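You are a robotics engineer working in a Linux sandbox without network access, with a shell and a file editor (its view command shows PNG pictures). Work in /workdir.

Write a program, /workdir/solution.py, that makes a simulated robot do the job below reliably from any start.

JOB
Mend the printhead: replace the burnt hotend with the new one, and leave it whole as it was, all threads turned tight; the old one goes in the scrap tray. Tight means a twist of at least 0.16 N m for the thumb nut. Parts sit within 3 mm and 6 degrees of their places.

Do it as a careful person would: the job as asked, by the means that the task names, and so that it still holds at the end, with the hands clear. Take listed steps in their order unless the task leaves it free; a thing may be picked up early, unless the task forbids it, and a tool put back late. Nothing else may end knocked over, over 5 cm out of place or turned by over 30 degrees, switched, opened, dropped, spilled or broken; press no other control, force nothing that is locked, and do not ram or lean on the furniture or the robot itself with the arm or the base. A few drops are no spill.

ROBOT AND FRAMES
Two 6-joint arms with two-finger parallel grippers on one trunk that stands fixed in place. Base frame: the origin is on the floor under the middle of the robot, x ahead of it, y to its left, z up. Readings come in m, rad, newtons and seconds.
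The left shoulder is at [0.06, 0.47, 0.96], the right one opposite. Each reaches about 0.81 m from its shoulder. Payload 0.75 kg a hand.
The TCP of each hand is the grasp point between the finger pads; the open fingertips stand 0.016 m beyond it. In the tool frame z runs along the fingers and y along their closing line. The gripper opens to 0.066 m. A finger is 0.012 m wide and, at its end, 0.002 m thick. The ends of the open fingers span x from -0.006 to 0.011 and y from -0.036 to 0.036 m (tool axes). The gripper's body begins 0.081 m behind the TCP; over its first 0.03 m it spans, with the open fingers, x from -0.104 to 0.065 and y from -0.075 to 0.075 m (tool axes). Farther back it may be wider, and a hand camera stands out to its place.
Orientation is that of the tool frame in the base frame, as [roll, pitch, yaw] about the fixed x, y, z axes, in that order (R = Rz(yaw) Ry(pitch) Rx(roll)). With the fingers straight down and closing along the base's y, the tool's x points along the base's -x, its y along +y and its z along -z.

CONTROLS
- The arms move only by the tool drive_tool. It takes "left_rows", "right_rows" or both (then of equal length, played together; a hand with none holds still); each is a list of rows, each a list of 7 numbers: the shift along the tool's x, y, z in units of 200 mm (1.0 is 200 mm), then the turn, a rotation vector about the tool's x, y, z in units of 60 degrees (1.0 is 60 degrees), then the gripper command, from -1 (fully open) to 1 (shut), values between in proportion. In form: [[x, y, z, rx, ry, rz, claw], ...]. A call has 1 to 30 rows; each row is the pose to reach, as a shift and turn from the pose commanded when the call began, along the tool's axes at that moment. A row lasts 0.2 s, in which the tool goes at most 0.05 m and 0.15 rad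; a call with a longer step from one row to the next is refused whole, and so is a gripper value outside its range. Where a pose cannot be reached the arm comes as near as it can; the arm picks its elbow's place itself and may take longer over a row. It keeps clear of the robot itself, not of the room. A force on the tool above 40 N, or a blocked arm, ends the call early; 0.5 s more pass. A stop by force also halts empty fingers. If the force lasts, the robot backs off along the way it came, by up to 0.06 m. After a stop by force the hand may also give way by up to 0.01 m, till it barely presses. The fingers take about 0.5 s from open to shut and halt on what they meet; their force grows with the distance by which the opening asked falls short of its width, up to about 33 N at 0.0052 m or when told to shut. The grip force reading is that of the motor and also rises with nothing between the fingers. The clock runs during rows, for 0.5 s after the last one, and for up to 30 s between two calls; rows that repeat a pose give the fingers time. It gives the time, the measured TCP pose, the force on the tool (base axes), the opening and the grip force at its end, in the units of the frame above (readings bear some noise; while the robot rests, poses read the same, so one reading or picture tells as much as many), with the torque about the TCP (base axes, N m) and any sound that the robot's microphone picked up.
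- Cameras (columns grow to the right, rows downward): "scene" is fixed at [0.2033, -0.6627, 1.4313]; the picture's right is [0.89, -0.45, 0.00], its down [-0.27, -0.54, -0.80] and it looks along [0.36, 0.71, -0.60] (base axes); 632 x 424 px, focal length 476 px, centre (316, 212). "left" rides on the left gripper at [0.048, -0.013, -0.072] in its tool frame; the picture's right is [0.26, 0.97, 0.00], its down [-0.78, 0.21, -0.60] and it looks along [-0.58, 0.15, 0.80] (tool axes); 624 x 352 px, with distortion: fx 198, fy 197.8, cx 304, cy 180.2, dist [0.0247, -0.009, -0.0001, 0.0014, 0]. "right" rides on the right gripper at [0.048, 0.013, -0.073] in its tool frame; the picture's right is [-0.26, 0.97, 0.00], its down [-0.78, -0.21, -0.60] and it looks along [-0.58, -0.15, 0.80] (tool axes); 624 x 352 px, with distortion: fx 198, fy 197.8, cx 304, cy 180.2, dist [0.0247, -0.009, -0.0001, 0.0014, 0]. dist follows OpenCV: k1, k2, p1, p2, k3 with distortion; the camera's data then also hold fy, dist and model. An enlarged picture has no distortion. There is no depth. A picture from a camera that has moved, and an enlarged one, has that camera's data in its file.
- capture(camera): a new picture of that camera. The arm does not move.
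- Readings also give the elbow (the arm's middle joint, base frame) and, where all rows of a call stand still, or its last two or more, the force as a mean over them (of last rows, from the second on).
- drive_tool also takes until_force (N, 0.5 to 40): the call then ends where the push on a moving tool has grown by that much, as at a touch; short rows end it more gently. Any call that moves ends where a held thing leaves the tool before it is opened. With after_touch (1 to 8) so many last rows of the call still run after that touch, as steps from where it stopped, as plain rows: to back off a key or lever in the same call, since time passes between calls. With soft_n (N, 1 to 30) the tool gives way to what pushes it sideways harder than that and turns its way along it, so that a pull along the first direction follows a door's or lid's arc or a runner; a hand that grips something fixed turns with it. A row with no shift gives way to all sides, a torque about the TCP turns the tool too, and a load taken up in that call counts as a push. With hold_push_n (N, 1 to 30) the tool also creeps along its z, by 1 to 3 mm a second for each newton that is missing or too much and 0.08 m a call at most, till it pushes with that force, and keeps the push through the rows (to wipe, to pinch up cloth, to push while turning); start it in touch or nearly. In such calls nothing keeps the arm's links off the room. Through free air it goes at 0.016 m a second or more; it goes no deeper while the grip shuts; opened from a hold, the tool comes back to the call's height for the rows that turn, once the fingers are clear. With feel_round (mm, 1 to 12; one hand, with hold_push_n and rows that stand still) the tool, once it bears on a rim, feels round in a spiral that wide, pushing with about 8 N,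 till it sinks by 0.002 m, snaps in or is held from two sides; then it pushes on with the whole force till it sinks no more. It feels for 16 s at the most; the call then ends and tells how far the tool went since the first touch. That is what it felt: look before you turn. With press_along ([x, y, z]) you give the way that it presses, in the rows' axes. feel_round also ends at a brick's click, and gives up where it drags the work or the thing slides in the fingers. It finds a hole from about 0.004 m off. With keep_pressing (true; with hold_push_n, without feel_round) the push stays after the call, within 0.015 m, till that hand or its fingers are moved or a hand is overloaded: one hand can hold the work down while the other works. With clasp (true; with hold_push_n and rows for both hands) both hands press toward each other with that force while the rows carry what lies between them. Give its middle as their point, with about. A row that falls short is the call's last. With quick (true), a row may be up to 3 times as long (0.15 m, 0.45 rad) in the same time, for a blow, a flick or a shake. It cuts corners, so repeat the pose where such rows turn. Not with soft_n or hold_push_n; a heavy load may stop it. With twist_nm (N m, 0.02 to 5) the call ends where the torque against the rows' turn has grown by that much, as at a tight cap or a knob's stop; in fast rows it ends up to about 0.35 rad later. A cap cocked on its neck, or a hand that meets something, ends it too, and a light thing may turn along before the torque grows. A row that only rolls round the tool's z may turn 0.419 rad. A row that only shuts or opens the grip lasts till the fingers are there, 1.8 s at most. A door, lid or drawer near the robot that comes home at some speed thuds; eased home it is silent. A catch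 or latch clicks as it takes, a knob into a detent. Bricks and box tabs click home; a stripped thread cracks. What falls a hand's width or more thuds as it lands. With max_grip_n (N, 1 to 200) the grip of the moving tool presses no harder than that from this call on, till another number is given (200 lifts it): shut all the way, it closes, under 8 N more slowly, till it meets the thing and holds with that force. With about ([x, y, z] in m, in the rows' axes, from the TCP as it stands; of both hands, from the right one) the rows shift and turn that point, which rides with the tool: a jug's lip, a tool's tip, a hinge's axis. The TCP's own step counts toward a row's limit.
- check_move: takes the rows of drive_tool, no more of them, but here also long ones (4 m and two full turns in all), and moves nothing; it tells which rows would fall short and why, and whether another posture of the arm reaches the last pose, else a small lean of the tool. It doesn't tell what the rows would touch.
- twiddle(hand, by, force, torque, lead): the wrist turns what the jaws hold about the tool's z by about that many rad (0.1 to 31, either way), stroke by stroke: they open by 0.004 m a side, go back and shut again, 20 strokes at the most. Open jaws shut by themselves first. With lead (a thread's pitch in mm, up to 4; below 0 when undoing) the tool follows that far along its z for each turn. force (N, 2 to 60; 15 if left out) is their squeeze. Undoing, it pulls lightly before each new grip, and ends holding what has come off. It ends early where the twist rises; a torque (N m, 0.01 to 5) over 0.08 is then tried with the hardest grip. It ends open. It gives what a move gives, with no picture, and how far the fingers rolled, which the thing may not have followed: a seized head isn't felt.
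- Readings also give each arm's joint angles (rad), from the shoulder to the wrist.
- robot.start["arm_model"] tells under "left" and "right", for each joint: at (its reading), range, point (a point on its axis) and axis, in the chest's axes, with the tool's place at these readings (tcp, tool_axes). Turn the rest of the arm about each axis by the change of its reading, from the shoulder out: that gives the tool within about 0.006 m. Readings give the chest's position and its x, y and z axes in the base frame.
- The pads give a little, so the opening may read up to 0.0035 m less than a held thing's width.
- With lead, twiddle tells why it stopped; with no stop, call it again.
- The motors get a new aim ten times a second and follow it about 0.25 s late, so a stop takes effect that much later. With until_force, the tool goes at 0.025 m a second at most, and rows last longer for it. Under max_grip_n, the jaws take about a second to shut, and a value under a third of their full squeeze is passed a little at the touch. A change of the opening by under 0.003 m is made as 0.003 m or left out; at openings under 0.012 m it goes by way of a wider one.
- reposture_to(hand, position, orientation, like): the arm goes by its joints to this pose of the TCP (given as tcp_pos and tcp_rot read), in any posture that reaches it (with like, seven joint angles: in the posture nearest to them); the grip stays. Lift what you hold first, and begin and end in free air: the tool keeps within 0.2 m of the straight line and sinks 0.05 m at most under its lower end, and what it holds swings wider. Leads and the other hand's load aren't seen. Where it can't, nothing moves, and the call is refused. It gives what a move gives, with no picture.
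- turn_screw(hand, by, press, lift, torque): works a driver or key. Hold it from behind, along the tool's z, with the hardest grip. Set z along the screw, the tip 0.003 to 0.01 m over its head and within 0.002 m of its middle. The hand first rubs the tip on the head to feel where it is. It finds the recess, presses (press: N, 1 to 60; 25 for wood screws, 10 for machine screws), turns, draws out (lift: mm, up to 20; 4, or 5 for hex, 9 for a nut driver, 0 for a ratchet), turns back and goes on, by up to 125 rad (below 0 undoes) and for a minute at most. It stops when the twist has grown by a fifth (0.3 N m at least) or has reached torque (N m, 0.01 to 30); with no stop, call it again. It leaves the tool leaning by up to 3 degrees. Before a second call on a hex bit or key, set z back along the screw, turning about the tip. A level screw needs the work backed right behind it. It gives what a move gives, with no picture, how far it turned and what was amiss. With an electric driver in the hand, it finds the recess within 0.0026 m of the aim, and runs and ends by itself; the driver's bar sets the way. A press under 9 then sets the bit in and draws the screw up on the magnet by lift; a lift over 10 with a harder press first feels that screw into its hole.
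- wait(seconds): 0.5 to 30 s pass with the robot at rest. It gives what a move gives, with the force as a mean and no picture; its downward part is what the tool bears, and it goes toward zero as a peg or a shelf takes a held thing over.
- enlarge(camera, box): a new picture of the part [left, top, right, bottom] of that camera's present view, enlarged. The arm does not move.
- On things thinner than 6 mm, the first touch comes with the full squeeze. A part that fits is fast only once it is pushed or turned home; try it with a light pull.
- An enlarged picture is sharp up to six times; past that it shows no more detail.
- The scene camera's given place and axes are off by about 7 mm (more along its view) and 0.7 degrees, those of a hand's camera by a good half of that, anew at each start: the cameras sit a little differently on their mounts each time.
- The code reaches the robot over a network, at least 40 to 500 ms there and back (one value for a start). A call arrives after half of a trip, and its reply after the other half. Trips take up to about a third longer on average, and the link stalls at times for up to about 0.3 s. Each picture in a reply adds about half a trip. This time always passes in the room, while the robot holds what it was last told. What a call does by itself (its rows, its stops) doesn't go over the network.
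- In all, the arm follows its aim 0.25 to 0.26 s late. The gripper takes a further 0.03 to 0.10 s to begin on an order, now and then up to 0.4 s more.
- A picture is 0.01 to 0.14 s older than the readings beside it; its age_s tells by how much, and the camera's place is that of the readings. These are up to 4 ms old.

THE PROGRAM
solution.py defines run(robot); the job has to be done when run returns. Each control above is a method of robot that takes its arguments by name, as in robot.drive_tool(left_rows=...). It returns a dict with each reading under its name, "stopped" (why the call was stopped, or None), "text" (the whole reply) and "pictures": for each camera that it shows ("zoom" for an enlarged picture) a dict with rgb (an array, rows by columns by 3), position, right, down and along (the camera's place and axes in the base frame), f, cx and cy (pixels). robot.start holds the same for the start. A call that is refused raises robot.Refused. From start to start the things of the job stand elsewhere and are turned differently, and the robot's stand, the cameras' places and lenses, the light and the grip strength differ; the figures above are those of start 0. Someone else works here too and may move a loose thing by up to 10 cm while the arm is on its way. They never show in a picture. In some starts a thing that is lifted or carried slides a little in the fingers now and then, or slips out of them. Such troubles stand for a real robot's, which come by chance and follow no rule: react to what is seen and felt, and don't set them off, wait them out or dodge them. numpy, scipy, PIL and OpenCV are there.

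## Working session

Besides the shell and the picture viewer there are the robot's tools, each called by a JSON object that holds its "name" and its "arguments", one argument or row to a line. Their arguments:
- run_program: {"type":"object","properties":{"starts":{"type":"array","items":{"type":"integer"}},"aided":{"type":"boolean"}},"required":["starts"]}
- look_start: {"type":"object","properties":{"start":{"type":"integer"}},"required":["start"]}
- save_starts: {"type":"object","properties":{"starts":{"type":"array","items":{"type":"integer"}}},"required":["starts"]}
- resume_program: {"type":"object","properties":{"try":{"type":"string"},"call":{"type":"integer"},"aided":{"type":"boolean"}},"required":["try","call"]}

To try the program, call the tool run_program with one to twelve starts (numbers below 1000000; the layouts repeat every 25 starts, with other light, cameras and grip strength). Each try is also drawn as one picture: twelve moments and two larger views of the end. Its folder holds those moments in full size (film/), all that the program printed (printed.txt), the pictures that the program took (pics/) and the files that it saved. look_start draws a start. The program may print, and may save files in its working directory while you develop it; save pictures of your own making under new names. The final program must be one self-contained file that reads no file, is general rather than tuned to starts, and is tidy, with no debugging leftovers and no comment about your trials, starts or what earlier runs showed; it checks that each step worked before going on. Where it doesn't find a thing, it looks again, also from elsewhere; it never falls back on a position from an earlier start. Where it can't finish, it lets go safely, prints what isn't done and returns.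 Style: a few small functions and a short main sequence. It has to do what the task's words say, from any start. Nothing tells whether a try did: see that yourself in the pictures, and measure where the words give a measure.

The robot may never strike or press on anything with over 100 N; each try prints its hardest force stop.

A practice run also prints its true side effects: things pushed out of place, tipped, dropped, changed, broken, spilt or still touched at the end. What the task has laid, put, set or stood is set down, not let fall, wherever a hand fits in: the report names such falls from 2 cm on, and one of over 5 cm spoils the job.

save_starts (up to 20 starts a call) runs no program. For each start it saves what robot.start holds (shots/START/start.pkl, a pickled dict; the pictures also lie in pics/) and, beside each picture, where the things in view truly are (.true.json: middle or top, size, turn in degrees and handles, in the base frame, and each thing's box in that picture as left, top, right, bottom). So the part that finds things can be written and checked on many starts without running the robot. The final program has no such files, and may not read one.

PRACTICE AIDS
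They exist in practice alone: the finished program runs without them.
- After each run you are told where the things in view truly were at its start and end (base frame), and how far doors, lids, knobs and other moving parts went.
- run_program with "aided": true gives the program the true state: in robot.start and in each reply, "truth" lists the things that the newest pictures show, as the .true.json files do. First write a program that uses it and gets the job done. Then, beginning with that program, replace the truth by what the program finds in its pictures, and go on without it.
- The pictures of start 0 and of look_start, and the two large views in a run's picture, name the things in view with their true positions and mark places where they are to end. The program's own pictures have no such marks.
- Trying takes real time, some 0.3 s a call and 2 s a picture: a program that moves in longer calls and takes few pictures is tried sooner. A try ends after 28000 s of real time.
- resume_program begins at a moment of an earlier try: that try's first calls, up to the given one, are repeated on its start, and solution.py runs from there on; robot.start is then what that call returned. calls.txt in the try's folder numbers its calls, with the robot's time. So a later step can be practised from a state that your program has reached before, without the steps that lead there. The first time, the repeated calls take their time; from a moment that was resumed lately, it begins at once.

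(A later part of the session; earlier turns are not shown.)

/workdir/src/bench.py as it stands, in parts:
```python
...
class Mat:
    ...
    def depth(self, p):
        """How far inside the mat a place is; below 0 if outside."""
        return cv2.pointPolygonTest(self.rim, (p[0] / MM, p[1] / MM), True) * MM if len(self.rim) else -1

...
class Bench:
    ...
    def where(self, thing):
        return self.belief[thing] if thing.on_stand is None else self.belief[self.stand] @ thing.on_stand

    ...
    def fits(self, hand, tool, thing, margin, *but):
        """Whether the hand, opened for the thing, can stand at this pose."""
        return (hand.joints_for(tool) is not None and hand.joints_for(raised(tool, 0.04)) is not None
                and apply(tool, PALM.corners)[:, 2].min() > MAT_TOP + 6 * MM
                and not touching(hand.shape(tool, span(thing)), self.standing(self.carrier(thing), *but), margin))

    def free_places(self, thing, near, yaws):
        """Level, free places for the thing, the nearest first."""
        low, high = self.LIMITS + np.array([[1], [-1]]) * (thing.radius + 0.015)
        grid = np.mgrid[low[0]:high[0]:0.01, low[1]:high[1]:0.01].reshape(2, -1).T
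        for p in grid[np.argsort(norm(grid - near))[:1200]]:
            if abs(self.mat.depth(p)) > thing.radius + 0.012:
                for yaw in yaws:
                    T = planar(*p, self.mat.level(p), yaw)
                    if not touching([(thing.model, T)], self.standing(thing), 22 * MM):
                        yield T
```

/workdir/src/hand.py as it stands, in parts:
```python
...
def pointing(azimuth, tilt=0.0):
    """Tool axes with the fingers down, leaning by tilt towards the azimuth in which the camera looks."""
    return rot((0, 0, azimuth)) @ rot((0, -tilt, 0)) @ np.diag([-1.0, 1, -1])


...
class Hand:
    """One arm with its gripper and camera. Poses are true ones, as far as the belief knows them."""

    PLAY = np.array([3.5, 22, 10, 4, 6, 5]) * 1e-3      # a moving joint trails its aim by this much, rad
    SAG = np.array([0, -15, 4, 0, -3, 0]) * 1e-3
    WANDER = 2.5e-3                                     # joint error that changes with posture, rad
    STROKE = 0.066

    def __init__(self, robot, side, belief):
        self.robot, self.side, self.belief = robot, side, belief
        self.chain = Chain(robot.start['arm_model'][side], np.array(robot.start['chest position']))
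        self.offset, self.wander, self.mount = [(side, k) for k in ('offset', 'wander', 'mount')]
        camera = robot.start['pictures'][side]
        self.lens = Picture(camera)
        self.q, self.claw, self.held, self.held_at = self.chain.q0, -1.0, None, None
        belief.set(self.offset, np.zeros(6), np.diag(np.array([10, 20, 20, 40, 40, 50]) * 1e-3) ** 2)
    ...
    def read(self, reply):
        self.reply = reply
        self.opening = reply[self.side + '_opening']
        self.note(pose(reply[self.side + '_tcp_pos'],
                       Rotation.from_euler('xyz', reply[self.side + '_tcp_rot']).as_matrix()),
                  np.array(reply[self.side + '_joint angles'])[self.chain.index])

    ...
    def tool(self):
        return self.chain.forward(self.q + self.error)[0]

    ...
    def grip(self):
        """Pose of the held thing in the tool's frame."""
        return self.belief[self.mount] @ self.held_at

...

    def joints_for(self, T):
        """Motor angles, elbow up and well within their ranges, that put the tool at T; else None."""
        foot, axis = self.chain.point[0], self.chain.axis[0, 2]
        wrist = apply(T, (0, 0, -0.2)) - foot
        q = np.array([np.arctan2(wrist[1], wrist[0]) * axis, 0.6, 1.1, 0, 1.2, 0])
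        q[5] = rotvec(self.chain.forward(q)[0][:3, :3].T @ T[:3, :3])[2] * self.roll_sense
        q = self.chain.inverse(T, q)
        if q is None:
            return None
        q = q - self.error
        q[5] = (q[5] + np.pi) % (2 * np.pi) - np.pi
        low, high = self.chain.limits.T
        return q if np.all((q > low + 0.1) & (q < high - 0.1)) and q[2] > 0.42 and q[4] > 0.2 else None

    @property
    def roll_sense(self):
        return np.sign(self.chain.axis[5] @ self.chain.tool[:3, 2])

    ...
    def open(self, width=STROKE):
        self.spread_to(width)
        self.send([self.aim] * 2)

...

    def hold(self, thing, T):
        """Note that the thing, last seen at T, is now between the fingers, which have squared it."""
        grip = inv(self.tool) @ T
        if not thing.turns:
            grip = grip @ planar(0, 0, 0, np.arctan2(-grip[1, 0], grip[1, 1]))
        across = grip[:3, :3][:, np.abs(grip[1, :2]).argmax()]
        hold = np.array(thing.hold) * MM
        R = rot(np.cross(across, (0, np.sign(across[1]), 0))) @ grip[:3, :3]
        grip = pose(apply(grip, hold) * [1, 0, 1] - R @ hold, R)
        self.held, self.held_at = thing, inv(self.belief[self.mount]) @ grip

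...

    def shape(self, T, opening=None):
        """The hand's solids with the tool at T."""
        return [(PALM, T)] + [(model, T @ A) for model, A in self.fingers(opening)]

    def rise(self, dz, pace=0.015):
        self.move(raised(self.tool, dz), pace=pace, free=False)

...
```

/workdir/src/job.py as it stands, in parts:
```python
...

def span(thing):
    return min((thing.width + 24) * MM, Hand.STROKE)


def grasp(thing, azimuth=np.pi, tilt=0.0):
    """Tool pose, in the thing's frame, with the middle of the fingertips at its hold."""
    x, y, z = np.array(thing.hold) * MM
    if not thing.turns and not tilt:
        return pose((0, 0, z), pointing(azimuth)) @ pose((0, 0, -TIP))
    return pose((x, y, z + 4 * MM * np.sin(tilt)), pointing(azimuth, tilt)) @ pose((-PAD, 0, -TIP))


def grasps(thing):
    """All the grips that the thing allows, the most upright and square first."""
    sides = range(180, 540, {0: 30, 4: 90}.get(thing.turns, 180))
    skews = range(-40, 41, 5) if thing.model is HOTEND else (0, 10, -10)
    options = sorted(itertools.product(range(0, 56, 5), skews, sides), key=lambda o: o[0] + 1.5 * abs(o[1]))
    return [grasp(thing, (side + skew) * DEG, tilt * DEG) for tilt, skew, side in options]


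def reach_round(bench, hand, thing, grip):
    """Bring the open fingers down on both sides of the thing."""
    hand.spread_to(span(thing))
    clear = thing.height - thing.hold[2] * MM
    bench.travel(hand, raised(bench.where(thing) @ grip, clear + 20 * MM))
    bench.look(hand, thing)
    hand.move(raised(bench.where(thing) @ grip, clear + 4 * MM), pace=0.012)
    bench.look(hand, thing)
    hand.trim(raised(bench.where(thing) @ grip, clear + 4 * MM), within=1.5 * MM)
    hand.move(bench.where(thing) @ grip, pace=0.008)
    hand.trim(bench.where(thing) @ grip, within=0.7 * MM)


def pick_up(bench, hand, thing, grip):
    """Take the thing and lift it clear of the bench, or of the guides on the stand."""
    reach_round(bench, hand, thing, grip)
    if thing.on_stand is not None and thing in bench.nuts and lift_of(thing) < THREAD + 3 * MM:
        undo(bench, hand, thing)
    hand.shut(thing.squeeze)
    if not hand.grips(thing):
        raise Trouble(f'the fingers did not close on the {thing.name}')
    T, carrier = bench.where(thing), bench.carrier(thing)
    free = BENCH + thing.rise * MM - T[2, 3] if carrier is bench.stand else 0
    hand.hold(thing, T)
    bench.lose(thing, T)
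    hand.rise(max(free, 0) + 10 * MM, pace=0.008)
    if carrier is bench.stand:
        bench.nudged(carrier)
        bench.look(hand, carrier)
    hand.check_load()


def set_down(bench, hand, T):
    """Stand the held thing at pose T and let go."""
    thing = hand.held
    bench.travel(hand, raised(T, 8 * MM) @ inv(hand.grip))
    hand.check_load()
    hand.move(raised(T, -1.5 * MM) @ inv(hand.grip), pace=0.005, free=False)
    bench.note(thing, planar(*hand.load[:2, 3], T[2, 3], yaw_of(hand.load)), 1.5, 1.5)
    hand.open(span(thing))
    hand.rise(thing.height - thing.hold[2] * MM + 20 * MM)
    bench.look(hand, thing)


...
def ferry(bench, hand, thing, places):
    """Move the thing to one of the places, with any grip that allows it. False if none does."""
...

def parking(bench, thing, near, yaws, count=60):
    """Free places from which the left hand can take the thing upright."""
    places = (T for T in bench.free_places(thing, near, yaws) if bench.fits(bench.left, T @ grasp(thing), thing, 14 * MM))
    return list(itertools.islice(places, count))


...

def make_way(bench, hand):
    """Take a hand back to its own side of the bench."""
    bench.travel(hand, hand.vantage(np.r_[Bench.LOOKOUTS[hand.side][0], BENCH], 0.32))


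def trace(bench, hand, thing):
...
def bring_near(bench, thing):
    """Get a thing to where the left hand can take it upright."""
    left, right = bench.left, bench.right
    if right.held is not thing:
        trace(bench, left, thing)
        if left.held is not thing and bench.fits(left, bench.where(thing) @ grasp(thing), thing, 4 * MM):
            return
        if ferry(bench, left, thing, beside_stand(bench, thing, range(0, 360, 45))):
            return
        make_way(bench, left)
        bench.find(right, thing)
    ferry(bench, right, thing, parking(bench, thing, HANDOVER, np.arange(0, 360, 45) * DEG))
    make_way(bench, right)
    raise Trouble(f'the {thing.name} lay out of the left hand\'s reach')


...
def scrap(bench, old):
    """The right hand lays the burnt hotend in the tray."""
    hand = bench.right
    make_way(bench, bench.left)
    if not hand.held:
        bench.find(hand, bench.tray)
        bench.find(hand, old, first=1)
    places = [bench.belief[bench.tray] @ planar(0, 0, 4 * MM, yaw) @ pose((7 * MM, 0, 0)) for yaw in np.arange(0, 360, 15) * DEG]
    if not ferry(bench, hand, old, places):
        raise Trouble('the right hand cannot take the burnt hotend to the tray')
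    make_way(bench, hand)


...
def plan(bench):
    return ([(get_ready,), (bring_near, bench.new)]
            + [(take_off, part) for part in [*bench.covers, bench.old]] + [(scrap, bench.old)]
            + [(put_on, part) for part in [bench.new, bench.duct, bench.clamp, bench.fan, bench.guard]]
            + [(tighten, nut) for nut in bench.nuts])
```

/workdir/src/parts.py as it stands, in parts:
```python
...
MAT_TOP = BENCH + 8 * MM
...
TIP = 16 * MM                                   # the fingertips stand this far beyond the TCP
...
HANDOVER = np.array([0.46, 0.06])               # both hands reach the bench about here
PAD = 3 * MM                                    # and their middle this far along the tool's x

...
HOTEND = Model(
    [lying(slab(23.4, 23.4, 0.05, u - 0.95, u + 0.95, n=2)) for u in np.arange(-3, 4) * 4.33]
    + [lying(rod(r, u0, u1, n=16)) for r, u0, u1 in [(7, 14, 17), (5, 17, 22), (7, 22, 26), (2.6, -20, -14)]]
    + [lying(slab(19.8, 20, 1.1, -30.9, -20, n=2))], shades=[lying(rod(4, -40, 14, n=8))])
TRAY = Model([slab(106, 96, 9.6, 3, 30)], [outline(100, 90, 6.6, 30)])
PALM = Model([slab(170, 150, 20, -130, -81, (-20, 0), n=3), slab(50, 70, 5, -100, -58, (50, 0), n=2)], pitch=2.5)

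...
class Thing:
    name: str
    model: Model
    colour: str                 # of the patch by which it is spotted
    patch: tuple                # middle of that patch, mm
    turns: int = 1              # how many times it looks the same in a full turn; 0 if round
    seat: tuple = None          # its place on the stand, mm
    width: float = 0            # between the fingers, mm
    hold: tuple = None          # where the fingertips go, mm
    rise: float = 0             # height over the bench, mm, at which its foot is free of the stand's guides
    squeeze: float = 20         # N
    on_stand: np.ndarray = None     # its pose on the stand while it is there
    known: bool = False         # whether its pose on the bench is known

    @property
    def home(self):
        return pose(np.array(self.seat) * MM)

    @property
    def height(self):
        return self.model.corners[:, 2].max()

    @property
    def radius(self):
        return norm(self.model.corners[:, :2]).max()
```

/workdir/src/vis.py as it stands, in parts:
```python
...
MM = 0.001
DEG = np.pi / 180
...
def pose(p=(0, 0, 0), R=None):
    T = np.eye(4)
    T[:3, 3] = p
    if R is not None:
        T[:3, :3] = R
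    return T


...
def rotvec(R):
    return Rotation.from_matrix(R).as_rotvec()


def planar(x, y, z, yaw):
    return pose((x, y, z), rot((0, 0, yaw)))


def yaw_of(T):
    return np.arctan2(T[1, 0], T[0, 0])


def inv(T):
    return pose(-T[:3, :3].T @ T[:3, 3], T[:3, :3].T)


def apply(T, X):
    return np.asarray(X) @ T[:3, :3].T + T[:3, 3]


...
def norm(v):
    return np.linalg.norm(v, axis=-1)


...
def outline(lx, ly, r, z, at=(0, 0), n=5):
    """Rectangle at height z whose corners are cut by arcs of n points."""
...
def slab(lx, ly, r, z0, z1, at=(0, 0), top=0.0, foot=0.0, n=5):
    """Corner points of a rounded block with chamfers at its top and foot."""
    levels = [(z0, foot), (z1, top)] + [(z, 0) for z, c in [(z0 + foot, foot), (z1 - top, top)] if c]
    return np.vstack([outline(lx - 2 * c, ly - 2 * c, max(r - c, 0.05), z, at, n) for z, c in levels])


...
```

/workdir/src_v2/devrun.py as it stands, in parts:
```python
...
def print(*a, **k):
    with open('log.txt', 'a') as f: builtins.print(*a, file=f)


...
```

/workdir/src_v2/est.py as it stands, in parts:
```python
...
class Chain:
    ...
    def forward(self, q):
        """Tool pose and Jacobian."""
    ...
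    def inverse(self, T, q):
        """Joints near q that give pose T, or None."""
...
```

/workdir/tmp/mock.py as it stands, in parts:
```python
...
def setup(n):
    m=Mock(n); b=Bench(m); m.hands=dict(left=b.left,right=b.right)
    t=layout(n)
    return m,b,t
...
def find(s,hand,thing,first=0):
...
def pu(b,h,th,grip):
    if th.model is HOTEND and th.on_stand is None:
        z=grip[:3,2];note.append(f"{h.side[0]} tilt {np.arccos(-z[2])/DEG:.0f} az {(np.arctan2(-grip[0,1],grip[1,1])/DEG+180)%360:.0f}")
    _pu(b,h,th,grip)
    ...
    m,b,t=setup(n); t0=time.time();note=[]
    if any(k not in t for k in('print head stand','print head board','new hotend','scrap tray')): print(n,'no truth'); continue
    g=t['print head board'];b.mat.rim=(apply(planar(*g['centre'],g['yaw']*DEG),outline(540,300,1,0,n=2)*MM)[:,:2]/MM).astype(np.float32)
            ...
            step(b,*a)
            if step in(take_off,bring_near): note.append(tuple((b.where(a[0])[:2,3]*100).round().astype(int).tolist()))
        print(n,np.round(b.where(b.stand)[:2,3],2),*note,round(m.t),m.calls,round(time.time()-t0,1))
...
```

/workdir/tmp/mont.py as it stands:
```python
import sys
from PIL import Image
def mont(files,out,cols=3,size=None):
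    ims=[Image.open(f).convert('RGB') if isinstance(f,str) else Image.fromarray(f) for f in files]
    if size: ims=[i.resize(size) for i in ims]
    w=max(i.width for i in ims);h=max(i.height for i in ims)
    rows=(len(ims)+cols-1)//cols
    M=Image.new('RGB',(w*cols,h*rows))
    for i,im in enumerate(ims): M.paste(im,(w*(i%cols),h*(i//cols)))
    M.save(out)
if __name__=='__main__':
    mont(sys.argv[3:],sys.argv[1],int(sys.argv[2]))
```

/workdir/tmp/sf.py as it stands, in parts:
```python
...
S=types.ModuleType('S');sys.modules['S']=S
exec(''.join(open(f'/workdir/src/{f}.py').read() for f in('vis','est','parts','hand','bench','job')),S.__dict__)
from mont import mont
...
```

```bash
cd /workdir/tmp; cat > k2.py <<'EOF'
import mock
from mock import *
m,b,t=setup(0);mock.t=t;L=b.left
print(L.chain.limits.T,'\n',L.chain.point,'\n',L.chain.axis,L.chain.tool[:3,3],L.chain.q0)
def ik(h,T):
    foot, axis = h.chain.point[0], h.chain.axis[0, 2]
    wrist = apply(T, (0, 0, -0.2)) - foot
    q = np.array([np.arctan2(wrist[1], wrist[0]) * axis, 0.6, 1.1, 0, 1.2, 0])
    q[5] = rotvec(h.chain.forward(q)[0][:3, :3].T @ T[:3, :3])[2] * h.roll_sense
    return h.chain.inverse(T,q),norm(wrist)
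for p in[(.66,.05),(.667,.03)]:
  T=planar(*p,MAT_TOP,-90*DEG)
  for tilt in(40,45,50,55):
    for skew in(20,30,40,50):
        print(p,tilt,skew,*ik(L,T@grasp(b.new,skew*DEG,tilt*DEG)))
EOF
python3 k2.py
```

```text
[[-3.05 -1.82  0.03 -3.05 -1.83 -3.05]
 [ 3.05  1.22  3.11  3.05  2.2   3.05]] 
 [[0.06 0.47 0.91]
 [0.06 0.47 0.96]
 [0.03 0.47 1.26]
 [0.23 0.48 1.23]
 [0.33 0.49 1.21]
 [0.33 0.49 1.11]] 
 [[ 0.    0.   -1.  ]
 [-0.07  1.    0.  ]
 [-0.07  1.    0.  ]
 [-0.98 -0.07  0.17]
 [-0.07  1.    0.  ]
 [ 0.01  0.    1.  ]] [0.33 0.49 1.01] [-0.07 -0.29  2.03 -0.    1.41 -0.07]
(0.66, 0.05) 40 20 None 0.6276643279712933
(0.66, 0.05) 40 30 None 0.6136713870555459
(0.66, 0.05) 40 40 [ 0.56  1.34  0.35  0.28  0.8  -0.44] 0.6039499962444329
(0.66, 0.05) 40 50 [ 0.6   1.27  0.49  0.1   0.69 -0.16] 0.5990085550902577
(0.66, 0.05) 45 20 None 0.6169206044731853
(0.66, 0.05) 45 30 [ 0.51  1.33  0.41  0.55  0.77 -0.81] 0.6011915363092387
(0.66, 0.05) 45 40 [ 0.55  1.22  0.63  0.43  0.57 -0.6 ] 0.5902326538089829
(0.66, 0.05) 45 50 [ 0.59  1.18  0.71  0.16  0.47 -0.22] 0.5846517935030217
(0.66, 0.05) 50 20 None 0.607393274532227
(0.66, 0.05) 50 30 [ 0.5   1.25  0.62  0.76  0.62 -1.03] 0.5900193275536233
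(0.66, 0.05) 50 40 [ 0.54  1.17  0.78  0.65  0.42 -0.82] 0.5778804322696107
(0.66, 0.05) 50 50 [ 0.59  1.14  0.85  0.28  0.3  -0.34] 0.5716872507319687
(0.66, 0.05) 55 20 [ 0.45  1.38  0.41  0.92  0.8  -1.25] 0.5992146318860436
(0.66, 0.05) 55 30 [ 0.49  1.22  0.74  1.01  0.54 -1.29] 0.5803177639797671
(0.66, 0.05) 55 40 [ 0.54  1.15  0.88  1.    0.33 -1.18] 0.5670795841439645
(0.66, 0.05) 55 50 [ 0.59  1.12  0.94  0.64  0.15 -0.69] 0.5603136100253631
(0.667, 0.03) 40 20 None 0.643402457462845
(0.667, 0.03) 40 30 None 0.6298389800437895
(0.667, 0.03) 40 40 None 0.6205910766106321
(0.667, 0.03) 40 50 None 0.616138389449316
(0.667, 0.03) 45 20 None 0.6324547621558024
(0.667, 0.03) 45 30 None 0.6172114337623579
(0.667, 0.03) 45 40 None 0.606790355610569
(0.667, 0.03) 45 50 [ 0.61  1.34  0.39  0.1   0.63 -0.14] 0.6017643543690858
(0.667, 0.03) 50 20 None 0.6227254115171756
(0.667, 0.03) 50 30 None 0.6058905430557279
(0.667, 0.03) 50 40 [ 0.57  1.29  0.55  0.49  0.51 -0.64] 0.5943512819902775
(0.667, 0.03) 50 50 [ 0.61  1.24  0.64  0.17  0.4  -0.21] 0.5887767396764115
(0.667, 0.03) 55 20 None 0.6143481255766178
(0.667, 0.03) 55 30 [ 0.51  1.34  0.49  0.83  0.6  -1.07] 0.5960393696979974
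(0.667, 0.03) 55 40 [ 0.56  1.24  0.7   0.77  0.37 -0.92] 0.5834586079094508
(0.667, 0.03) 55 50 [ 0.61  1.2   0.77  0.33  0.22 -0.37] 0.5773712368421551
```

```bash
cd /workdir/tmp; cat > k2.py <<'EOF'
import mock
from mock import *
def ik(h,T):
    foot, axis = h.chain.point[0], h.chain.axis[0, 2]
    wrist = apply(T, (0, 0, -0.2)) - foot
    q = np.array([np.arctan2(wrist[1], wrist[0]) * axis, 0.6, 1.1, 0, 1.2, 0])
    q[5] = rotvec(h.chain.forward(q)[0][:3, :3].T @ T[:3, :3])[2] * h.roll_sense
    return h.chain.inverse(T,q)
for n in range(25):
    m,b,t=setup(n);mock.t=t;L=b.left
    if 'new hotend' not in t: print(n,'none');continue
    g=t['new hotend'];T=planar(*g['centre'][:2],MAT_TOP,(g['yaw']-180)*DEG)@pose((.007,0,0))
    out=[]
    for tilt in(35,40,45,50,55,60):
        G=T@pose((-.0085,.001,.018),pointing(60*DEG,0))@pose((-.005,0,0));G=pose(G[:3,3],T[:3,:3]@pointing(60*DEG,tilt*DEG))@pose((-PAD,0,-TIP))
        q=ik(L,G);out.append('  -  ' if q is None else f'{q[1]:.2f}/{q[2]:.1f}/{q[4]:.1f}')
    print(n,T[:2,3].round(3),g['yaw'],L.chain.point[0].round(3),round(norm(T[:2,3]-L.chain.point[0][:2]),3),*out)
EOF
python3 k2.py
```

```text
0 [0.66 0.05] 93.0 [0.06 0.47 0.91] 0.73   -   1.24/0.6/0.7 1.17/0.7/0.5 1.13/0.9/0.3 1.11/1.0/0.2 1.11/1.0/0.2
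1 [0.66 0.06] 89.0 [0.06 0.47 0.91] 0.73   -   1.24/0.6/0.6 1.16/0.8/0.4 1.13/0.9/0.3 1.11/1.0/0.1 1.11/1.0/-0.1
2 [0.66 0.04] 91.0 [0.06 0.47 0.91] 0.733   -   1.27/0.5/0.7 1.19/0.7/0.5 1.14/0.8/0.3 1.13/0.9/0.2 1.12/1.0/0.1
3 [0.66 0.05] 90.0 [0.06 0.47 0.91] 0.73   -   1.24/0.6/0.6 1.16/0.8/0.4 1.13/0.9/0.3 1.11/1.0/0.1 1.11/1.0/0.1
4 [0.65 0.04] 93.0 [0.06 0.47 0.91] 0.727   -   1.22/0.6/0.6 1.15/0.8/0.5 1.12/0.9/0.3 1.10/1.0/0.2 1.10/1.1/0.2
5 [0.66 0.07] 92.0 [0.06 0.47 0.91] 0.727   -   1.21/0.6/0.6 1.15/0.8/0.4 1.11/0.9/0.3 1.10/1.0/0.1 1.10/1.1/0.1
6 [0.65 0.04] 92.0 [0.06 0.47 0.91] 0.732   -   1.26/0.5/0.7 1.18/0.7/0.5 1.14/0.9/0.3 1.12/1.0/0.2 1.12/1.0/0.1
7 [0.67 0.09] 92.0 [0.06 0.47 0.91] 0.714 1.21/0.6/0.7 1.13/0.8/0.5 1.09/0.9/0.4 1.06/1.0/0.2 1.05/1.1/0.1 1.06/1.2/-0.1
8 [0.64 0.02] 94.0 [0.06 0.47 0.91] 0.735   -   1.31/0.4/0.7 1.21/0.7/0.5 1.17/0.8/0.4 1.14/0.9/0.2 1.14/1.0/0.2
9 [0.66 0.06] 91.0 [0.06 0.47 0.91] 0.729   -   1.23/0.6/0.6 1.16/0.8/0.4 1.13/0.9/0.3 1.11/1.0/0.1 1.11/1.0/0.1
10 [0.64 0.03] 93.0 [0.06 0.47 0.91] 0.732   -   1.27/0.5/0.7 1.19/0.7/0.5 1.15/0.8/0.3 1.13/0.9/0.2 1.12/1.0/0.2
11 [0.65 0.04] 92.0 [0.06 0.47 0.91] 0.731   -   1.25/0.5/0.7 1.18/0.7/0.5 1.14/0.9/0.3 1.12/1.0/0.2 1.12/1.0/0.2
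12 [0.65 0.05] 91.0 [0.06 0.47 0.91] 0.721 1.28/0.4/0.8 1.17/0.7/0.6 1.12/0.9/0.4 1.09/1.0/0.2 1.08/1.0/0.1 1.08/1.1/0.1
13 [0.65 0.04] 91.0 [0.06 0.47 0.91] 0.733   -   1.27/0.5/0.7 1.19/0.7/0.5 1.15/0.8/0.3 1.13/0.9/0.2 1.12/1.0/0.1
14 [0.66 0.05] 93.0 [0.06 0.47 0.91] 0.729   -   1.23/0.6/0.6 1.16/0.8/0.5 1.13/0.9/0.3 1.11/1.0/0.2 1.11/1.0/0.2
15 [0.65 0.03] 92.0 [0.06 0.47 0.91] 0.735   -   1.30/0.4/0.7 1.20/0.7/0.5 1.16/0.8/0.3 1.14/0.9/0.2 1.13/1.0/0.2
16 [0.66 0.04] 92.0 [0.06 0.47 0.91] 0.74   -     -   1.23/0.6/0.5 1.18/0.8/0.3 1.16/0.9/0.2 1.15/1.0/0.1
17 [0.66 0.06] 93.0 [0.06 0.47 0.91] 0.726   -   1.21/0.6/0.6 1.14/0.8/0.4 1.11/0.9/0.3 1.10/1.0/0.2 1.10/1.1/0.2
18 [0.65 0.03] 95.0 [0.06 0.47 0.91] 0.731   -   1.27/0.5/0.7 1.19/0.7/0.5 1.15/0.8/0.4 1.13/0.9/0.2 1.13/1.0/0.2
19 [0.64 0.04] 93.0 [0.06 0.47 0.91] 0.725 1.40/0.2/0.9 1.20/0.6/0.6 1.14/0.8/0.4 1.11/0.9/0.3 1.10/1.0/0.2 1.10/1.1/0.2
20 [0.65 0.04] 92.0 [0.06 0.47 0.91] 0.73   -   1.24/0.6/0.7 1.17/0.7/0.5 1.13/0.9/0.3 1.11/1.0/0.2 1.11/1.0/0.2
21 [0.65 0.05] 93.0 [0.06 0.47 0.91] 0.723 1.32/0.4/0.9 1.19/0.7/0.6 1.13/0.8/0.4 1.10/0.9/0.3 1.09/1.0/0.2 1.09/1.1/0.2
22 [0.66 0.05] 90.0 [0.06 0.47 0.91] 0.73   -   1.23/0.6/0.6 1.16/0.8/0.4 1.13/0.9/0.3 1.11/1.0/0.1 1.11/1.0/0.1
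23 [0.64 0.06] 93.0 [0.06 0.47 0.91] 0.712 1.19/0.6/0.7 1.12/0.8/0.5 1.08/0.9/0.4 1.06/1.0/0.2 1.05/1.1/0.1 1.05/1.2/0.2
24 [0.65 0.06] 91.0 [0.06 0.47 0.91] 0.721 1.28/0.4/0.8 1.17/0.7/0.6 1.12/0.9/0.4 1.09/1.0/0.2 1.08/1.0/0.1 1.08/1.1/0.1
```

```bash
cd /workdir; ls runs/018_start13 runs/018_start13/film | head -40; python3 - <<'EOF'
from PIL import Image
import glob
f=sorted(glob.glob('/workdir/runs/018_start13/film/*'));print(Image.open(f[0]).size)
import sys;sys.path.insert(0,'/workdir/tmp')
from mont import mont
mont([f[k] for k in (1,4,6,9)],'/workdir/tmp/a.png',2)
EOF
```

```text
runs/018_start13:
calls.txt
film
film.png
fits.pkl
log.pkl
log.txt
pics
printed.txt
shots.pkl
solution.py
state_old.pkl

runs/018_start13/film:
00_0s.png
01_31s.png
02_56s.png
03_81s.png
04_111s.png
05_139s.png
06_179s.png
07_227s.png
08_282s.png
09_333s.png
10_413s.png
11_490s.png
(640, 400)
```

View /workdir/tmp/a.png

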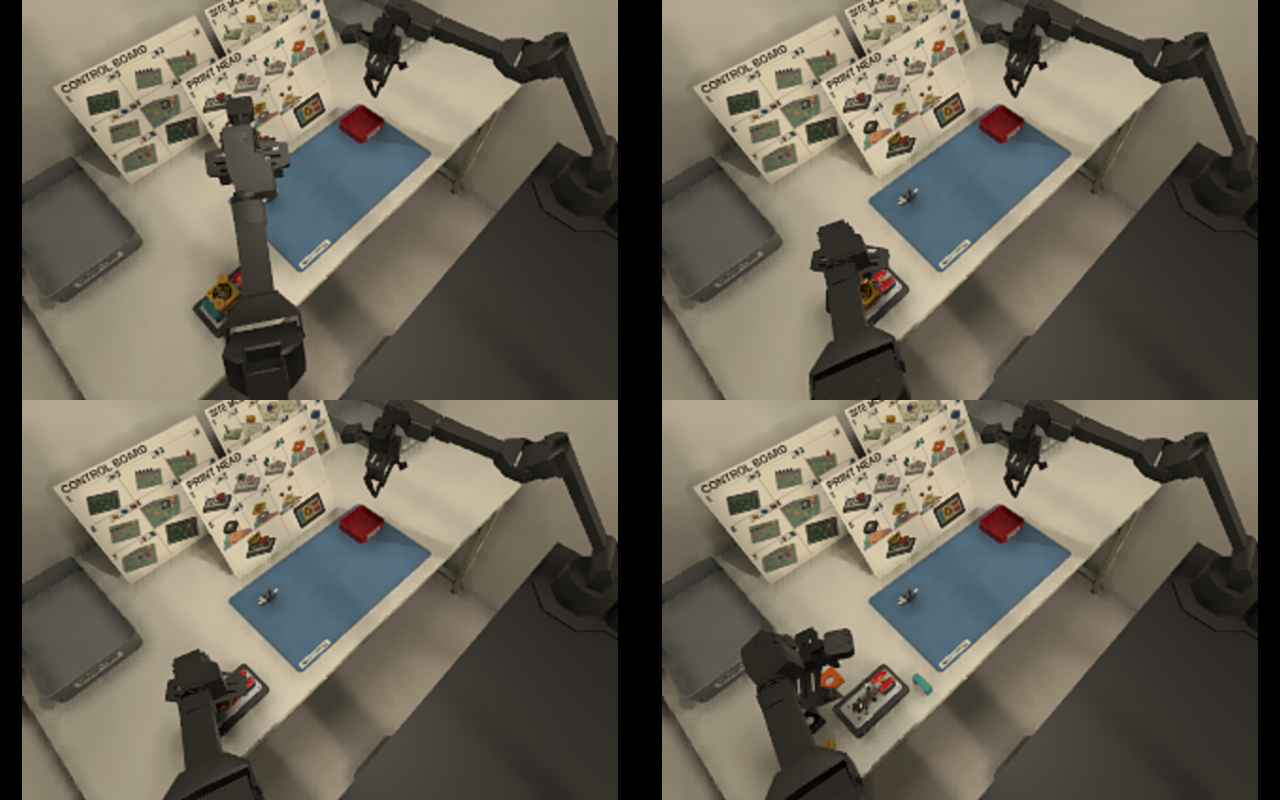

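```bash
cd /workdir; python3 - <<'EOF'
def sub(f,*pairs):
    s=open(f'/workdir/src/{f}.py').read()
    for a,b in pairs:
        assert a in s,(f,a)
        s=s.replace(a,b)
    open(f'/workdir/src/{f}.py','w').write(s)
open('/workdir/tmp/sub.py','w').write('''def sub(f,*pairs):
    s=open(f'/workdir/src/{f}.py').read()
    for a,b in pairs:
        assert a in s,(f,a)
        s=s.replace(a,b)
    open(f'/workdir/src/{f}.py','w').write(s)
def cut(f,a,b,new):
    s=open(f'/workdir/src/{f}.py').read()
    i=s.index(a);j=s.index(b,i+1) if b else len(s)
    open(f'/workdir/src/{f}.py','w').write(s[:i]+new+s[j:])
''')
import sys;sys.path.insert(0,'/workdir/tmp')
from sub import *
cut('hand','    def joints_for(self, T):','    @property\n    def roll_sense','''    def joints_for(self, T):
        """Motor angles, elbow up and well within their ranges, that put the tool at T; else None."""
        wrist = apply(T, (0, 0, -0.2)) - self.chain.point[1]
        if norm(wrist) > 0.602:
            return None
        q = np.array([np.arctan2(wrist[1], wrist[0]) * self.chain.axis[0, 2], 0.6, 1.1, 0, 1.2, 0])
        q[5] = rotvec(self.chain.forward(q)[0][:3, :3].T @ T[:3, :3])[2] * self.roll_sense
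        q = self.chain.inverse(T, q)
        if q is None:
            return None
        if np.sin(q[4]) < 0:
            q = q * [1, 1, 1, 1, -1, 1] + [0, 0, 0, np.pi, 0, np.pi]
        q = (q - self.error + np.pi) % (2 * np.pi) - np.pi
        low, high = self.chain.limits.T
        return q if np.all((q > np.maximum(low + 0.1, self.LEAST)) & (q < high - self.SPARE)) else None

''')
sub('hand',("    STROKE = 0.066\n","""    LEAST = np.array([-9, -9, 0.42, -2.4, 0.16, -9])    # keeps elbow and wrist from going straight
    SPARE = np.array([0.1, 0.02, 0.1, 0.65, 0.1, 0.1])  # kept from the joints' upper ends
    STROKE = 0.066
"""))
cut('hand','    def hold(self, thing, T):','    def shape(self','''    def hold(self, thing, grasp):
        """Note that the thing is now between the fingers; grasp is the tool's pose in its frame."""
        self.held, self.held_at = thing, inv(grasp @ self.belief[self.mount])

    def grips(self, thing):
        return (thing.width - 5) * MM < self.opening < self.STROKE - 4 * MM

''')
sub('parts',("slab(50, 70, 5, -100, -58, (50, 0), n=2)","slab(34, 60, 5, -100, -60, (48, 0), n=2)"))
cut('job','def span(thing):','def reach_round','''def span(thing):
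    return Hand.STROKE if thing.turns else 2 * thing.width * MM


def grasp(thing, azimuth=np.pi, tilt=0.0):
    """Tool pose, in the thing's frame, for a grip. Across its length, a hotend is taken corner to corner."""
    across = thing.model is HOTEND and abs(np.sin(azimuth)) > 0.7
    hold = np.array((-8.5, 0, 15) if across else thing.hold, float)
    hold += np.sin(tilt) * np.array([6 * np.cos(azimuth), 6 * np.sin(azimuth), 4])
    return pose(hold * MM, pointing(azimuth, tilt)) @ pose((-PAD if thing.turns or tilt else 0, 0, -TIP))


def grasps(thing):
    """All the grips that the thing allows, the most upright and square first."""
    sides = (180, 0, 64, 116, 244, 296) if thing.model is HOTEND else range(180, 540, 360 // (thing.turns or 12))
    options = itertools.product(range(0, 56, 5), (0, 4, -4, 8, -8, 12, -12), sides)
    return [grasp(thing, (side + skew) * DEG, tilt * DEG)
            for tilt, skew, side in sorted(options, key=lambda o: o[0] + abs(o[1]) + 20 * (o[2] % 30 > 0))]


def clearance(thing, grip):
    """How far the fingertips reach below the top of the thing."""
    return thing.height - apply(grip, (PAD, 0, TIP))[2]


''')
sub('job',("    clear = thing.height - thing.hold[2] * MM\n","    clear = clearance(thing, grip)\n"),
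 ("    hand.hold(thing, T)\n","    hand.hold(thing, grip)\n"),
 ("""    hand.open(span(thing))
    hand.rise(thing.height - thing.hold[2] * MM + 20 * MM)
""","""    clear = clearance(thing, inv(hand.grip))
    hand.open(hand.opening + 14 * MM)
    hand.rise(clear + 20 * MM)
"""))
EOF
cd tmp; time python3 mock.py 0 1 3 4 2>&1 | tail -20
```

```text
0 [0.48 0.37] l tilt 45 az 244 (44, 50) (51, 49) (43, 25) (59, 38) (50, 23) (58, 30) (57, 46) (49, 6) r tilt 25 az 0 l tilt 0 az 0 515 221 8.9
1 [0.56 0.35] l tilt 45 az 244 (46, 37) (44, 32) (47, 43) (52, 47) (45, 25) (61, 47) (44, 47) (50, 7) r tilt 30 az 0 l tilt 0 az 0 511 220 8.3
3 [0.49 0.31] l tilt 45 az 244 (44, 43) (53, 43) (42, 22) (59, 35) (47, 49) (62, 27) (51, 19) (49, 6) r tilt 25 az 0 l tilt 0 az 172 l tilt 0 az 0 534 229 11.2
4 [0.46 0.29] l tilt 45 az 244 (44, 42) (52, 41) (56, 32) (49, 47) (58, 26) (58, 38) (48, 17) (48, 6) r tilt 25 az 0 l tilt 0 az 0 512 220 7.7
real	0m36.958s
user	0m35.382s
sys	0m0.533s
```

```bash
cd /workdir/tmp; python3 - <<'EOF'
from sub import *
cut('job','def parking(','def make_way','''def parking(bench, thing, near, yaws, clear=0.0):
    """Free places from which the left hand can take the thing upright, this far clear of the handover."""
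    places = (T for T in bench.free_places(thing, near, yaws)
              if norm(T[:2, 3] - HANDOVER) > clear and bench.fits(bench.left, T @ grasp(thing), thing, 14 * MM))
    return list(itertools.islice(places, 20 * len(yaws)))


def beside_stand(bench, thing):
    stand, shoulder = bench.belief[bench.stand], bench.left.chain.point[0]
    return parking(bench, thing, (0.88 * stand[:3, 3] + 0.12 * shoulder)[:2], [yaw_of(stand)], 0.12)


def between_hands(bench, thing):
    """Places that both hands reach, with the thing pointing along the right arm."""
    way = HANDOVER - bench.right.chain.point[0][:2]
    return parking(bench, thing, HANDOVER, np.arctan2(way[1], way[0]) + np.array([np.pi, 0]))


''')
sub('job',("ferry(bench, left, thing, beside_stand(bench, thing, range(0, 360, 45)))","ferry(bench, left, thing, parking(bench, thing, bench.where(thing)[:2, 3], ANY_WAY, 0.11))"),
("np.arange(0, 360, 45) * DEG))","ANY_WAY))"),("for yaw in np.arange(0, 360, 15) * DEG]","for yaw in ANY_WAY]"))
sub('parts',("PAD = 3 * MM ","ANY_WAY = np.arange(0, 360, 20) * DEG\nPAD = 3 * MM "))
EOF
(python3 mock.py 0 1 3 4 5 6 7 8 9 10 11 12 > m1.txt 2>&1 & python3 mock.py 13 14 15 16 17 18 19 20 21 22 23 24 > m2.txt 2>&1; wait); cat m1.txt m2.txt
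```

```text
0 [0.48 0.37] l tilt 45 az 244 (59, 19) (45, 49) (51, 48) (44, 23) (59, 39) (44, 55) (58, 33) (49, 6) r tilt 25 az 0 l tilt 0 az 0 511 220 9.4
1 [0.56 0.35] l tilt 45 az 244 (58, 20) (44, 37) (46, 32) (45, 43) (54, 47) (45, 25) (46, 49) (50, 7) r tilt 30 az 0 l tilt 0 az 0 510 220 10.7
3 [0.49 0.31] l tilt 45 az 244 (62, 27) (42, 41) (48, 43) (44, 48) (59, 36) (55, 44) (51, 19) (49, 6) r tilt 25 az 0 l tilt 0 az 0 511 220 8.7
4 [0.46 0.29] l tilt 45 az 244 (58, 18) (42, 41) (49, 41) (56, 33) (44, 47) (56, 41) (57, 27) (48, 6) r tilt 25 az 0 l tilt 0 az 0 513 220 9.3
5 [0.57 0.29] TROUBLE the new hotend lay out of the left hand's reach bring_near ['new hotend']
6 [0.5  0.31] l tilt 45 az 244 (62, 27) (44, 42) (50, 43) (45, 48) (61, 34) (57, 44) (44, 18) (48, 6) r tilt 25 az 0 l tilt 0 az 0 512 220 10.1
7 [0.58 0.32] l tilt 35 az 244 (56, 14) (47, 37) (47, 32) (50, 42) (45, 26) (59, 44) (52, 48) (50, 7) r tilt 30 az 0 l tilt 0 az 0 499 218 8.0
8 [0.57 0.37] l tilt 45 az 240 (57, 16) (45, 36) (48, 44) (49, 30) (52, 49) (52, 23) (43, 47) (47, 6) r tilt 20 az 0 l tilt 0 az 0 514 220 8.0
9 [0.51 0.31] l tilt 45 az 248 (59, 20) (42, 39) (46, 42) (53, 44) (60, 39) (46, 49) (43, 21) (49, 6) r tilt 25 az 0 l tilt 0 az 0 511 220 11.8
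10 [0.53 0.28] TROUBLE the new hotend lay out of the left hand's reach bring_near ['new hotend']
11 [0.51 0.36] l tilt 45 az 244 (58, 18) (45, 46) (42, 34) (44, 26) (51, 50) (59, 45) (61, 39) (48, 6) r tilt 25 az 0 l tilt 0 az 0 507 219 7.8
12 [0.47 0.37] l tilt 40 az 244 (59, 19) (46, 49) (52, 47) (57, 33) (44, 23) (49, 54) (58, 39) (48, 6) r tilt 25 az 0 l tilt 0 az 0 511 220 7.6
13 [0.5 0.3] l tilt 45 az 244 (61, 24) (45, 42) (51, 42) (45, 48) (61, 32) (58, 42) (50, 17) (49, 6) r tilt 25 az 0 l tilt 0 az 0 511 220 10.0
14 [0.49 0.31] l tilt 45 az 244 (62, 27) (42, 41) (48, 43) (44, 48) (58, 39) (54, 46) (43, 19) (49, 6) r tilt 25 az 0 l tilt 0 az 0 513 221 9.9
15 [0.48 0.41] l tilt 45 az 240 (57, 17) (42, 51) (42, 32) (47, 55) (55, 50) (45, 26) (58, 44) (48, 6) r tilt 25 az 0 l tilt 0 az 0 512 220 7.0
16 [0.53 0.4 ] l tilt 50 az 244 (58, 18) (42, 49) (43, 41) (48, 52) (44, 27) (57, 52) (52, 27) (50, 7) r tilt 30 az 0 l tilt 0 az 0 509 219 7.6
17 [0.51 0.3 ] l tilt 40 az 240 (63, 29) (42, 38) (42, 26) (48, 42) (44, 20) (60, 35) (57, 40) (49, 6) r tilt 25 az 0 l tilt 0 az 0 510 221 7.7
18 [0.56 0.36] l tilt 45 az 244 (57, 17) (45, 41) (45, 36) (49, 46) (44, 27) (59, 48) (50, 52) (47, 6) r tilt 20 az 0 l tilt 0 az 0 510 219 9.6
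19 [0.58 0.39] l tilt 40 az 240 (58, 18) (47, 45) (46, 40) (51, 49) (46, 31) (59, 53) (52, 26) (48, 6) r tilt 25 az 0 l tilt 0 az 0 512 220 7.8
20 [0.52 0.29] TROUBLE the new hotend lay out of the left hand's reach bring_near ['new hotend']
21 [0.59 0.29] l tilt 40 az 244 (48, 19) (47, 32) (50, 36) (52, 42) (61, 41) (44, 45) (47, 26) (48, 6) r tilt 25 az 0 l tilt 0 az 0 509 220 8.9
22 [0.56 0.38] l tilt 45 az 244 (59, 20) (44, 38) (47, 34) (44, 45) (52, 49) (48, 27) (43, 51) (49, 6) r tilt 25 az 0 l tilt 0 az 0 509 219 9.3
23 [0.58 0.46] l tilt 35 az 244 (59, 20) (46, 49) (50, 52) (44, 38) (44, 56) (51, 33) (52, 56) (47, 6) r tilt 20 az 0 l tilt 0 az 0 513 220 7.0
24 [0.51 0.35] l tilt 40 az 244 (59, 20) (43, 44) (42, 32) (44, 25) (49, 48) (59, 44) (61, 38) (48, 6) r tilt 25 az 0 l tilt 0 az 0 507 220 12.3
```

```bash
cd /workdir/tmp; cat > k2.py <<'EOF'
import mock
from mock import *
for n in(5,10,20):
    m,b,t=setup(n);mock.t=t;L=b.left
    g=t['print head board'];b.mat.rim=(apply(planar(*g['centre'],g['yaw']*DEG),outline(540,300,1,0,n=2)*MM)[:,:2]/MM).astype(np.float32)
    b.find(b.left,b.stand);b.find(b.left,b.new);T=b.where(b.new)
    print(n,b.where(b.stand)[:2,3],yaw_of(b.where(b.stand))/DEG,b.mat.rim.tolist())
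    G=[g for g in grasps(b.new) if L.joints_for(T@g) is not None];print(len(G),sum(b.fits(L,T@g,b.new,.004) for g in G))
    P=parking(b,b.new,T[:2,3],ANY_WAY,.11);print(sorted({tuple((p[:2,3]*100).round().tolist()) for p in P}))
    print(sum(L.joints_for(p@G[0]) is not None for p in P),sum(b.fits(L,p@G[0],b.new,.01) for p in P))
EOF
python3 k2.py
```

```text
5 [0.57 0.29] -99.0 [[742.0, -385.0], [743.0, -384.0], [743.0, 154.0], [742.0, 155.0], [444.0, 155.0], [443.0, 154.0], [443.0, -384.0], [444.0, -385.0]]
20 20
[]
0 0
10 [0.53 0.28] -91.0 [[730.689453125, -422.35845947265625], [731.671875, -421.3411560058594], [722.282470703125, 116.57688903808594], [721.26513671875, 117.55928802490234], [423.310546875, 112.35846710205078], [422.3281555175781, 111.34117126464844], [431.717529296875, -426.576904296875], [432.7348327636719, -427.5592956542969]]
13 13
[]
0 0
20 [0.52 0.29] -100.0 [[727.0, -413.0], [728.0, -412.0], [728.0, 126.0], [727.0, 127.0], [429.0, 127.0], [428.0, 126.0], [428.0, -412.0], [429.0, -413.0]]
16 16
[]
0 0
```

```bash
cd /workdir/tmp; python3 - <<'EOF'
from sub import *
sub('job',("parking(bench, thing, bench.where(thing)[:2, 3], ANY_WAY, 0.11)","parking(bench, thing, bench.where(thing)[:2, 3], ANY_WAY)"),
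("[yaw_of(stand)], 0.12)","[yaw_of(stand)], 0.15)"),
("[(get_ready,), (bring_near, bench.new)]","[(get_ready,)]"),
("""        make_way(bench, hand)


def take_off""","""        make_way(bench, hand)
    bench.find(bench.left, bench.new, first=3)


def take_off"""))
sub('bench',("np.argsort(norm(grid - near))[:1200]]","np.argsort(norm(grid - near))]"),
("            if abs(self.mat.depth(p)) > thing.radius + 0.012:","            if norm(p - self.left.chain.point[0][:2]) < 0.61 and abs(self.mat.depth(p)) > thing.radius + 0.012:"),
('"""Level, free places for the thing, the nearest first."""','"""Level, free places for the thing near the left arm, the nearest first."""'))
EOF
sed -i 's/if step in(take_off,bring_near): note/if step is take_off: note/; s/        z=grip\[:3,2\];note.append(f"{h.side\[0\]}/        z=grip[:3,2];note.append(f"{(b.where(th)[:2,3]*100).round()} {h.side[0]}/' mock.py
(python3 mock.py 0 1 3 4 5 6 7 8 9 10 11 12 > m1.txt 2>&1 & python3 mock.py 13 14 15 16 17 18 19 20 21 22 23 24 > m2.txt 2>&1; wait); cat m1.txt m2.txt | cut -c1-20,75-200
```

```text
0 [0.48 0.37] (45, 4) [49.  6.] r tilt 25 az 0 [66.  5.] l tilt 45 az 244 TROUBLE the left hand cannot reach [0.53 0.09 0.78] put_on ['new hotend'
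1 [0.56 0.35] (44, 3) [50.  7.] r tilt 30 az 0 [66.  6.] l tilt 45 az 244 [53. 10.] l tilt 0 az 0 512 220 11.2
3 [0.49 0.31] (42, 4) [49.  6.] r tilt 25 az 0 [66.  5.] l tilt 45 az 244 [53. 10.] l tilt 0 az 0 512 220 11.5
4 [0.46 0.29] (42, 4) [48.  6.] r tilt 25 az 0 [65.  4.] l tilt 45 az 244 TROUBLE the left hand cannot reach [0.53 0.09 0.78] put_on ['new hotend'
5 [0.57 0.29] (45, 3) [50.  7.] r tilt 30 az 0 [66.  7.] l tilt 40 az 240 [53. 10.] l tilt 0 az 0 512 220 13.4
6 [0.5  0.31] (44, 4) [48.  6.] r tilt 25 az 0 [65.  4.] l tilt 45 az 244 [52.  9.] l tilt 0 az 0 513 220 13.5
7 [0.58 0.32] (47, 3) [50.  7.] r tilt 30 az 0 [67.  9.] l tilt 35 az 244 [56. 14.] l tilt 0 az 0 500 218 5.4
8 [0.57 0.37] (45, 3) [47.  6.] r tilt 20 az 0 [64.  2.] l tilt 45 az 240 [57. 16.] l tilt 0 az 0 516 220 8.2
9 [0.51 0.31] (42, 3) [49.  6.] r tilt 25 az 0 [66.  6.] l tilt 45 az 244 [53. 10.] l tilt 0 az 0 512 220 10.6
10 [0.53 0.28] (42, 6) [48.  6.] r tilt 25 az 0 [64.  3.] l tilt 45 az 244 [50.  7.] l tilt 0 az 0 512 219 14.5
11 [0.51 0.36] (45, 6) [48.  6.] r tilt 25 az 0 [65.  4.] l tilt 45 az 244 [51.  8.] l tilt 0 az 0 512 219 5.8
12 [0.47 0.37] (46, 6) [48.  6.] r tilt 25 az 0 [65.  5.] l tilt 40 az 244 [53. 10.] l tilt 0 az 0 512 220 5.8
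13 [0.5 0.3] (45, 42 [49.  6.] r tilt 25 az 0 [65.  4.] l tilt 45 az 244 [51.  8.] l tilt 0 az 0 512 219 14.2
14 [0.49 0.31] (42, 6) [49.  6.] r tilt 25 az 0 [66.  5.] l tilt 45 az 244 TROUBLE the left hand cannot reach [0.53 0.09 0.78] put_on ['new hotend
15 [0.48 0.41] (42, 6) [48.  6.] r tilt 25 az 0 [65.  3.] l tilt 45 az 240 [50.  7.] l tilt 0 az 0 513 220 6.4
16 [0.53 0.4 ] (42, 7) [50.  7.] r tilt 30 az 0 [66.  4.] l tilt 50 az 244 [52.  9.] l tilt 0 az 0 513 220 5.5
17 [0.51 0.3 ] (42, 6) [49.  6.] r tilt 25 az 0 [66.  6.] l tilt 40 az 240 [53. 10.] l tilt 0 az 0 513 221 11.7
18 [0.56 0.36] (45, 6) [47.  6.] r tilt 20 az 0 [65.  3.] l tilt 45 az 244 [50.  7.] l tilt 0 az 0 513 219 7.0
19 [0.58 0.39] (47, 6) [48.  6.] r tilt 25 az 0 [64.  4.] l tilt 40 az 240 [51.  8.] l tilt 0 az 0 514 220 6.5
20 [0.52 0.29] (42, 6) [48.  6.] r tilt 25 az 0 [65.  4.] l tilt 45 az 244 [51.  8.] l tilt 0 az 0 511 219 13.7
21 [0.59 0.29] (47, 6) [48.  6.] r tilt 25 az 0 [65.  5.] l tilt 40 az 244 [53. 10.] l tilt 0 az 0 510 220 14.6
22 [0.56 0.38] (44, 6) [49.  6.] r tilt 25 az 0 [66.  5.] l tilt 45 az 244 [53. 10.] l tilt 0 az 0 513 220 6.1
23 [0.58 0.46] (46, 6) [47.  6.] r tilt 20 az 0 [64.  6.] l tilt 35 az 244 [53. 10.] l tilt 0 az 0 514 219 5.4
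24 [0.51 0.35] (43, 6) [48.  6.] r tilt 25 az 0 [65.  6.] l tilt 40 az 244 [53. 10.] l tilt 0 az 0 511 220 5.6
```

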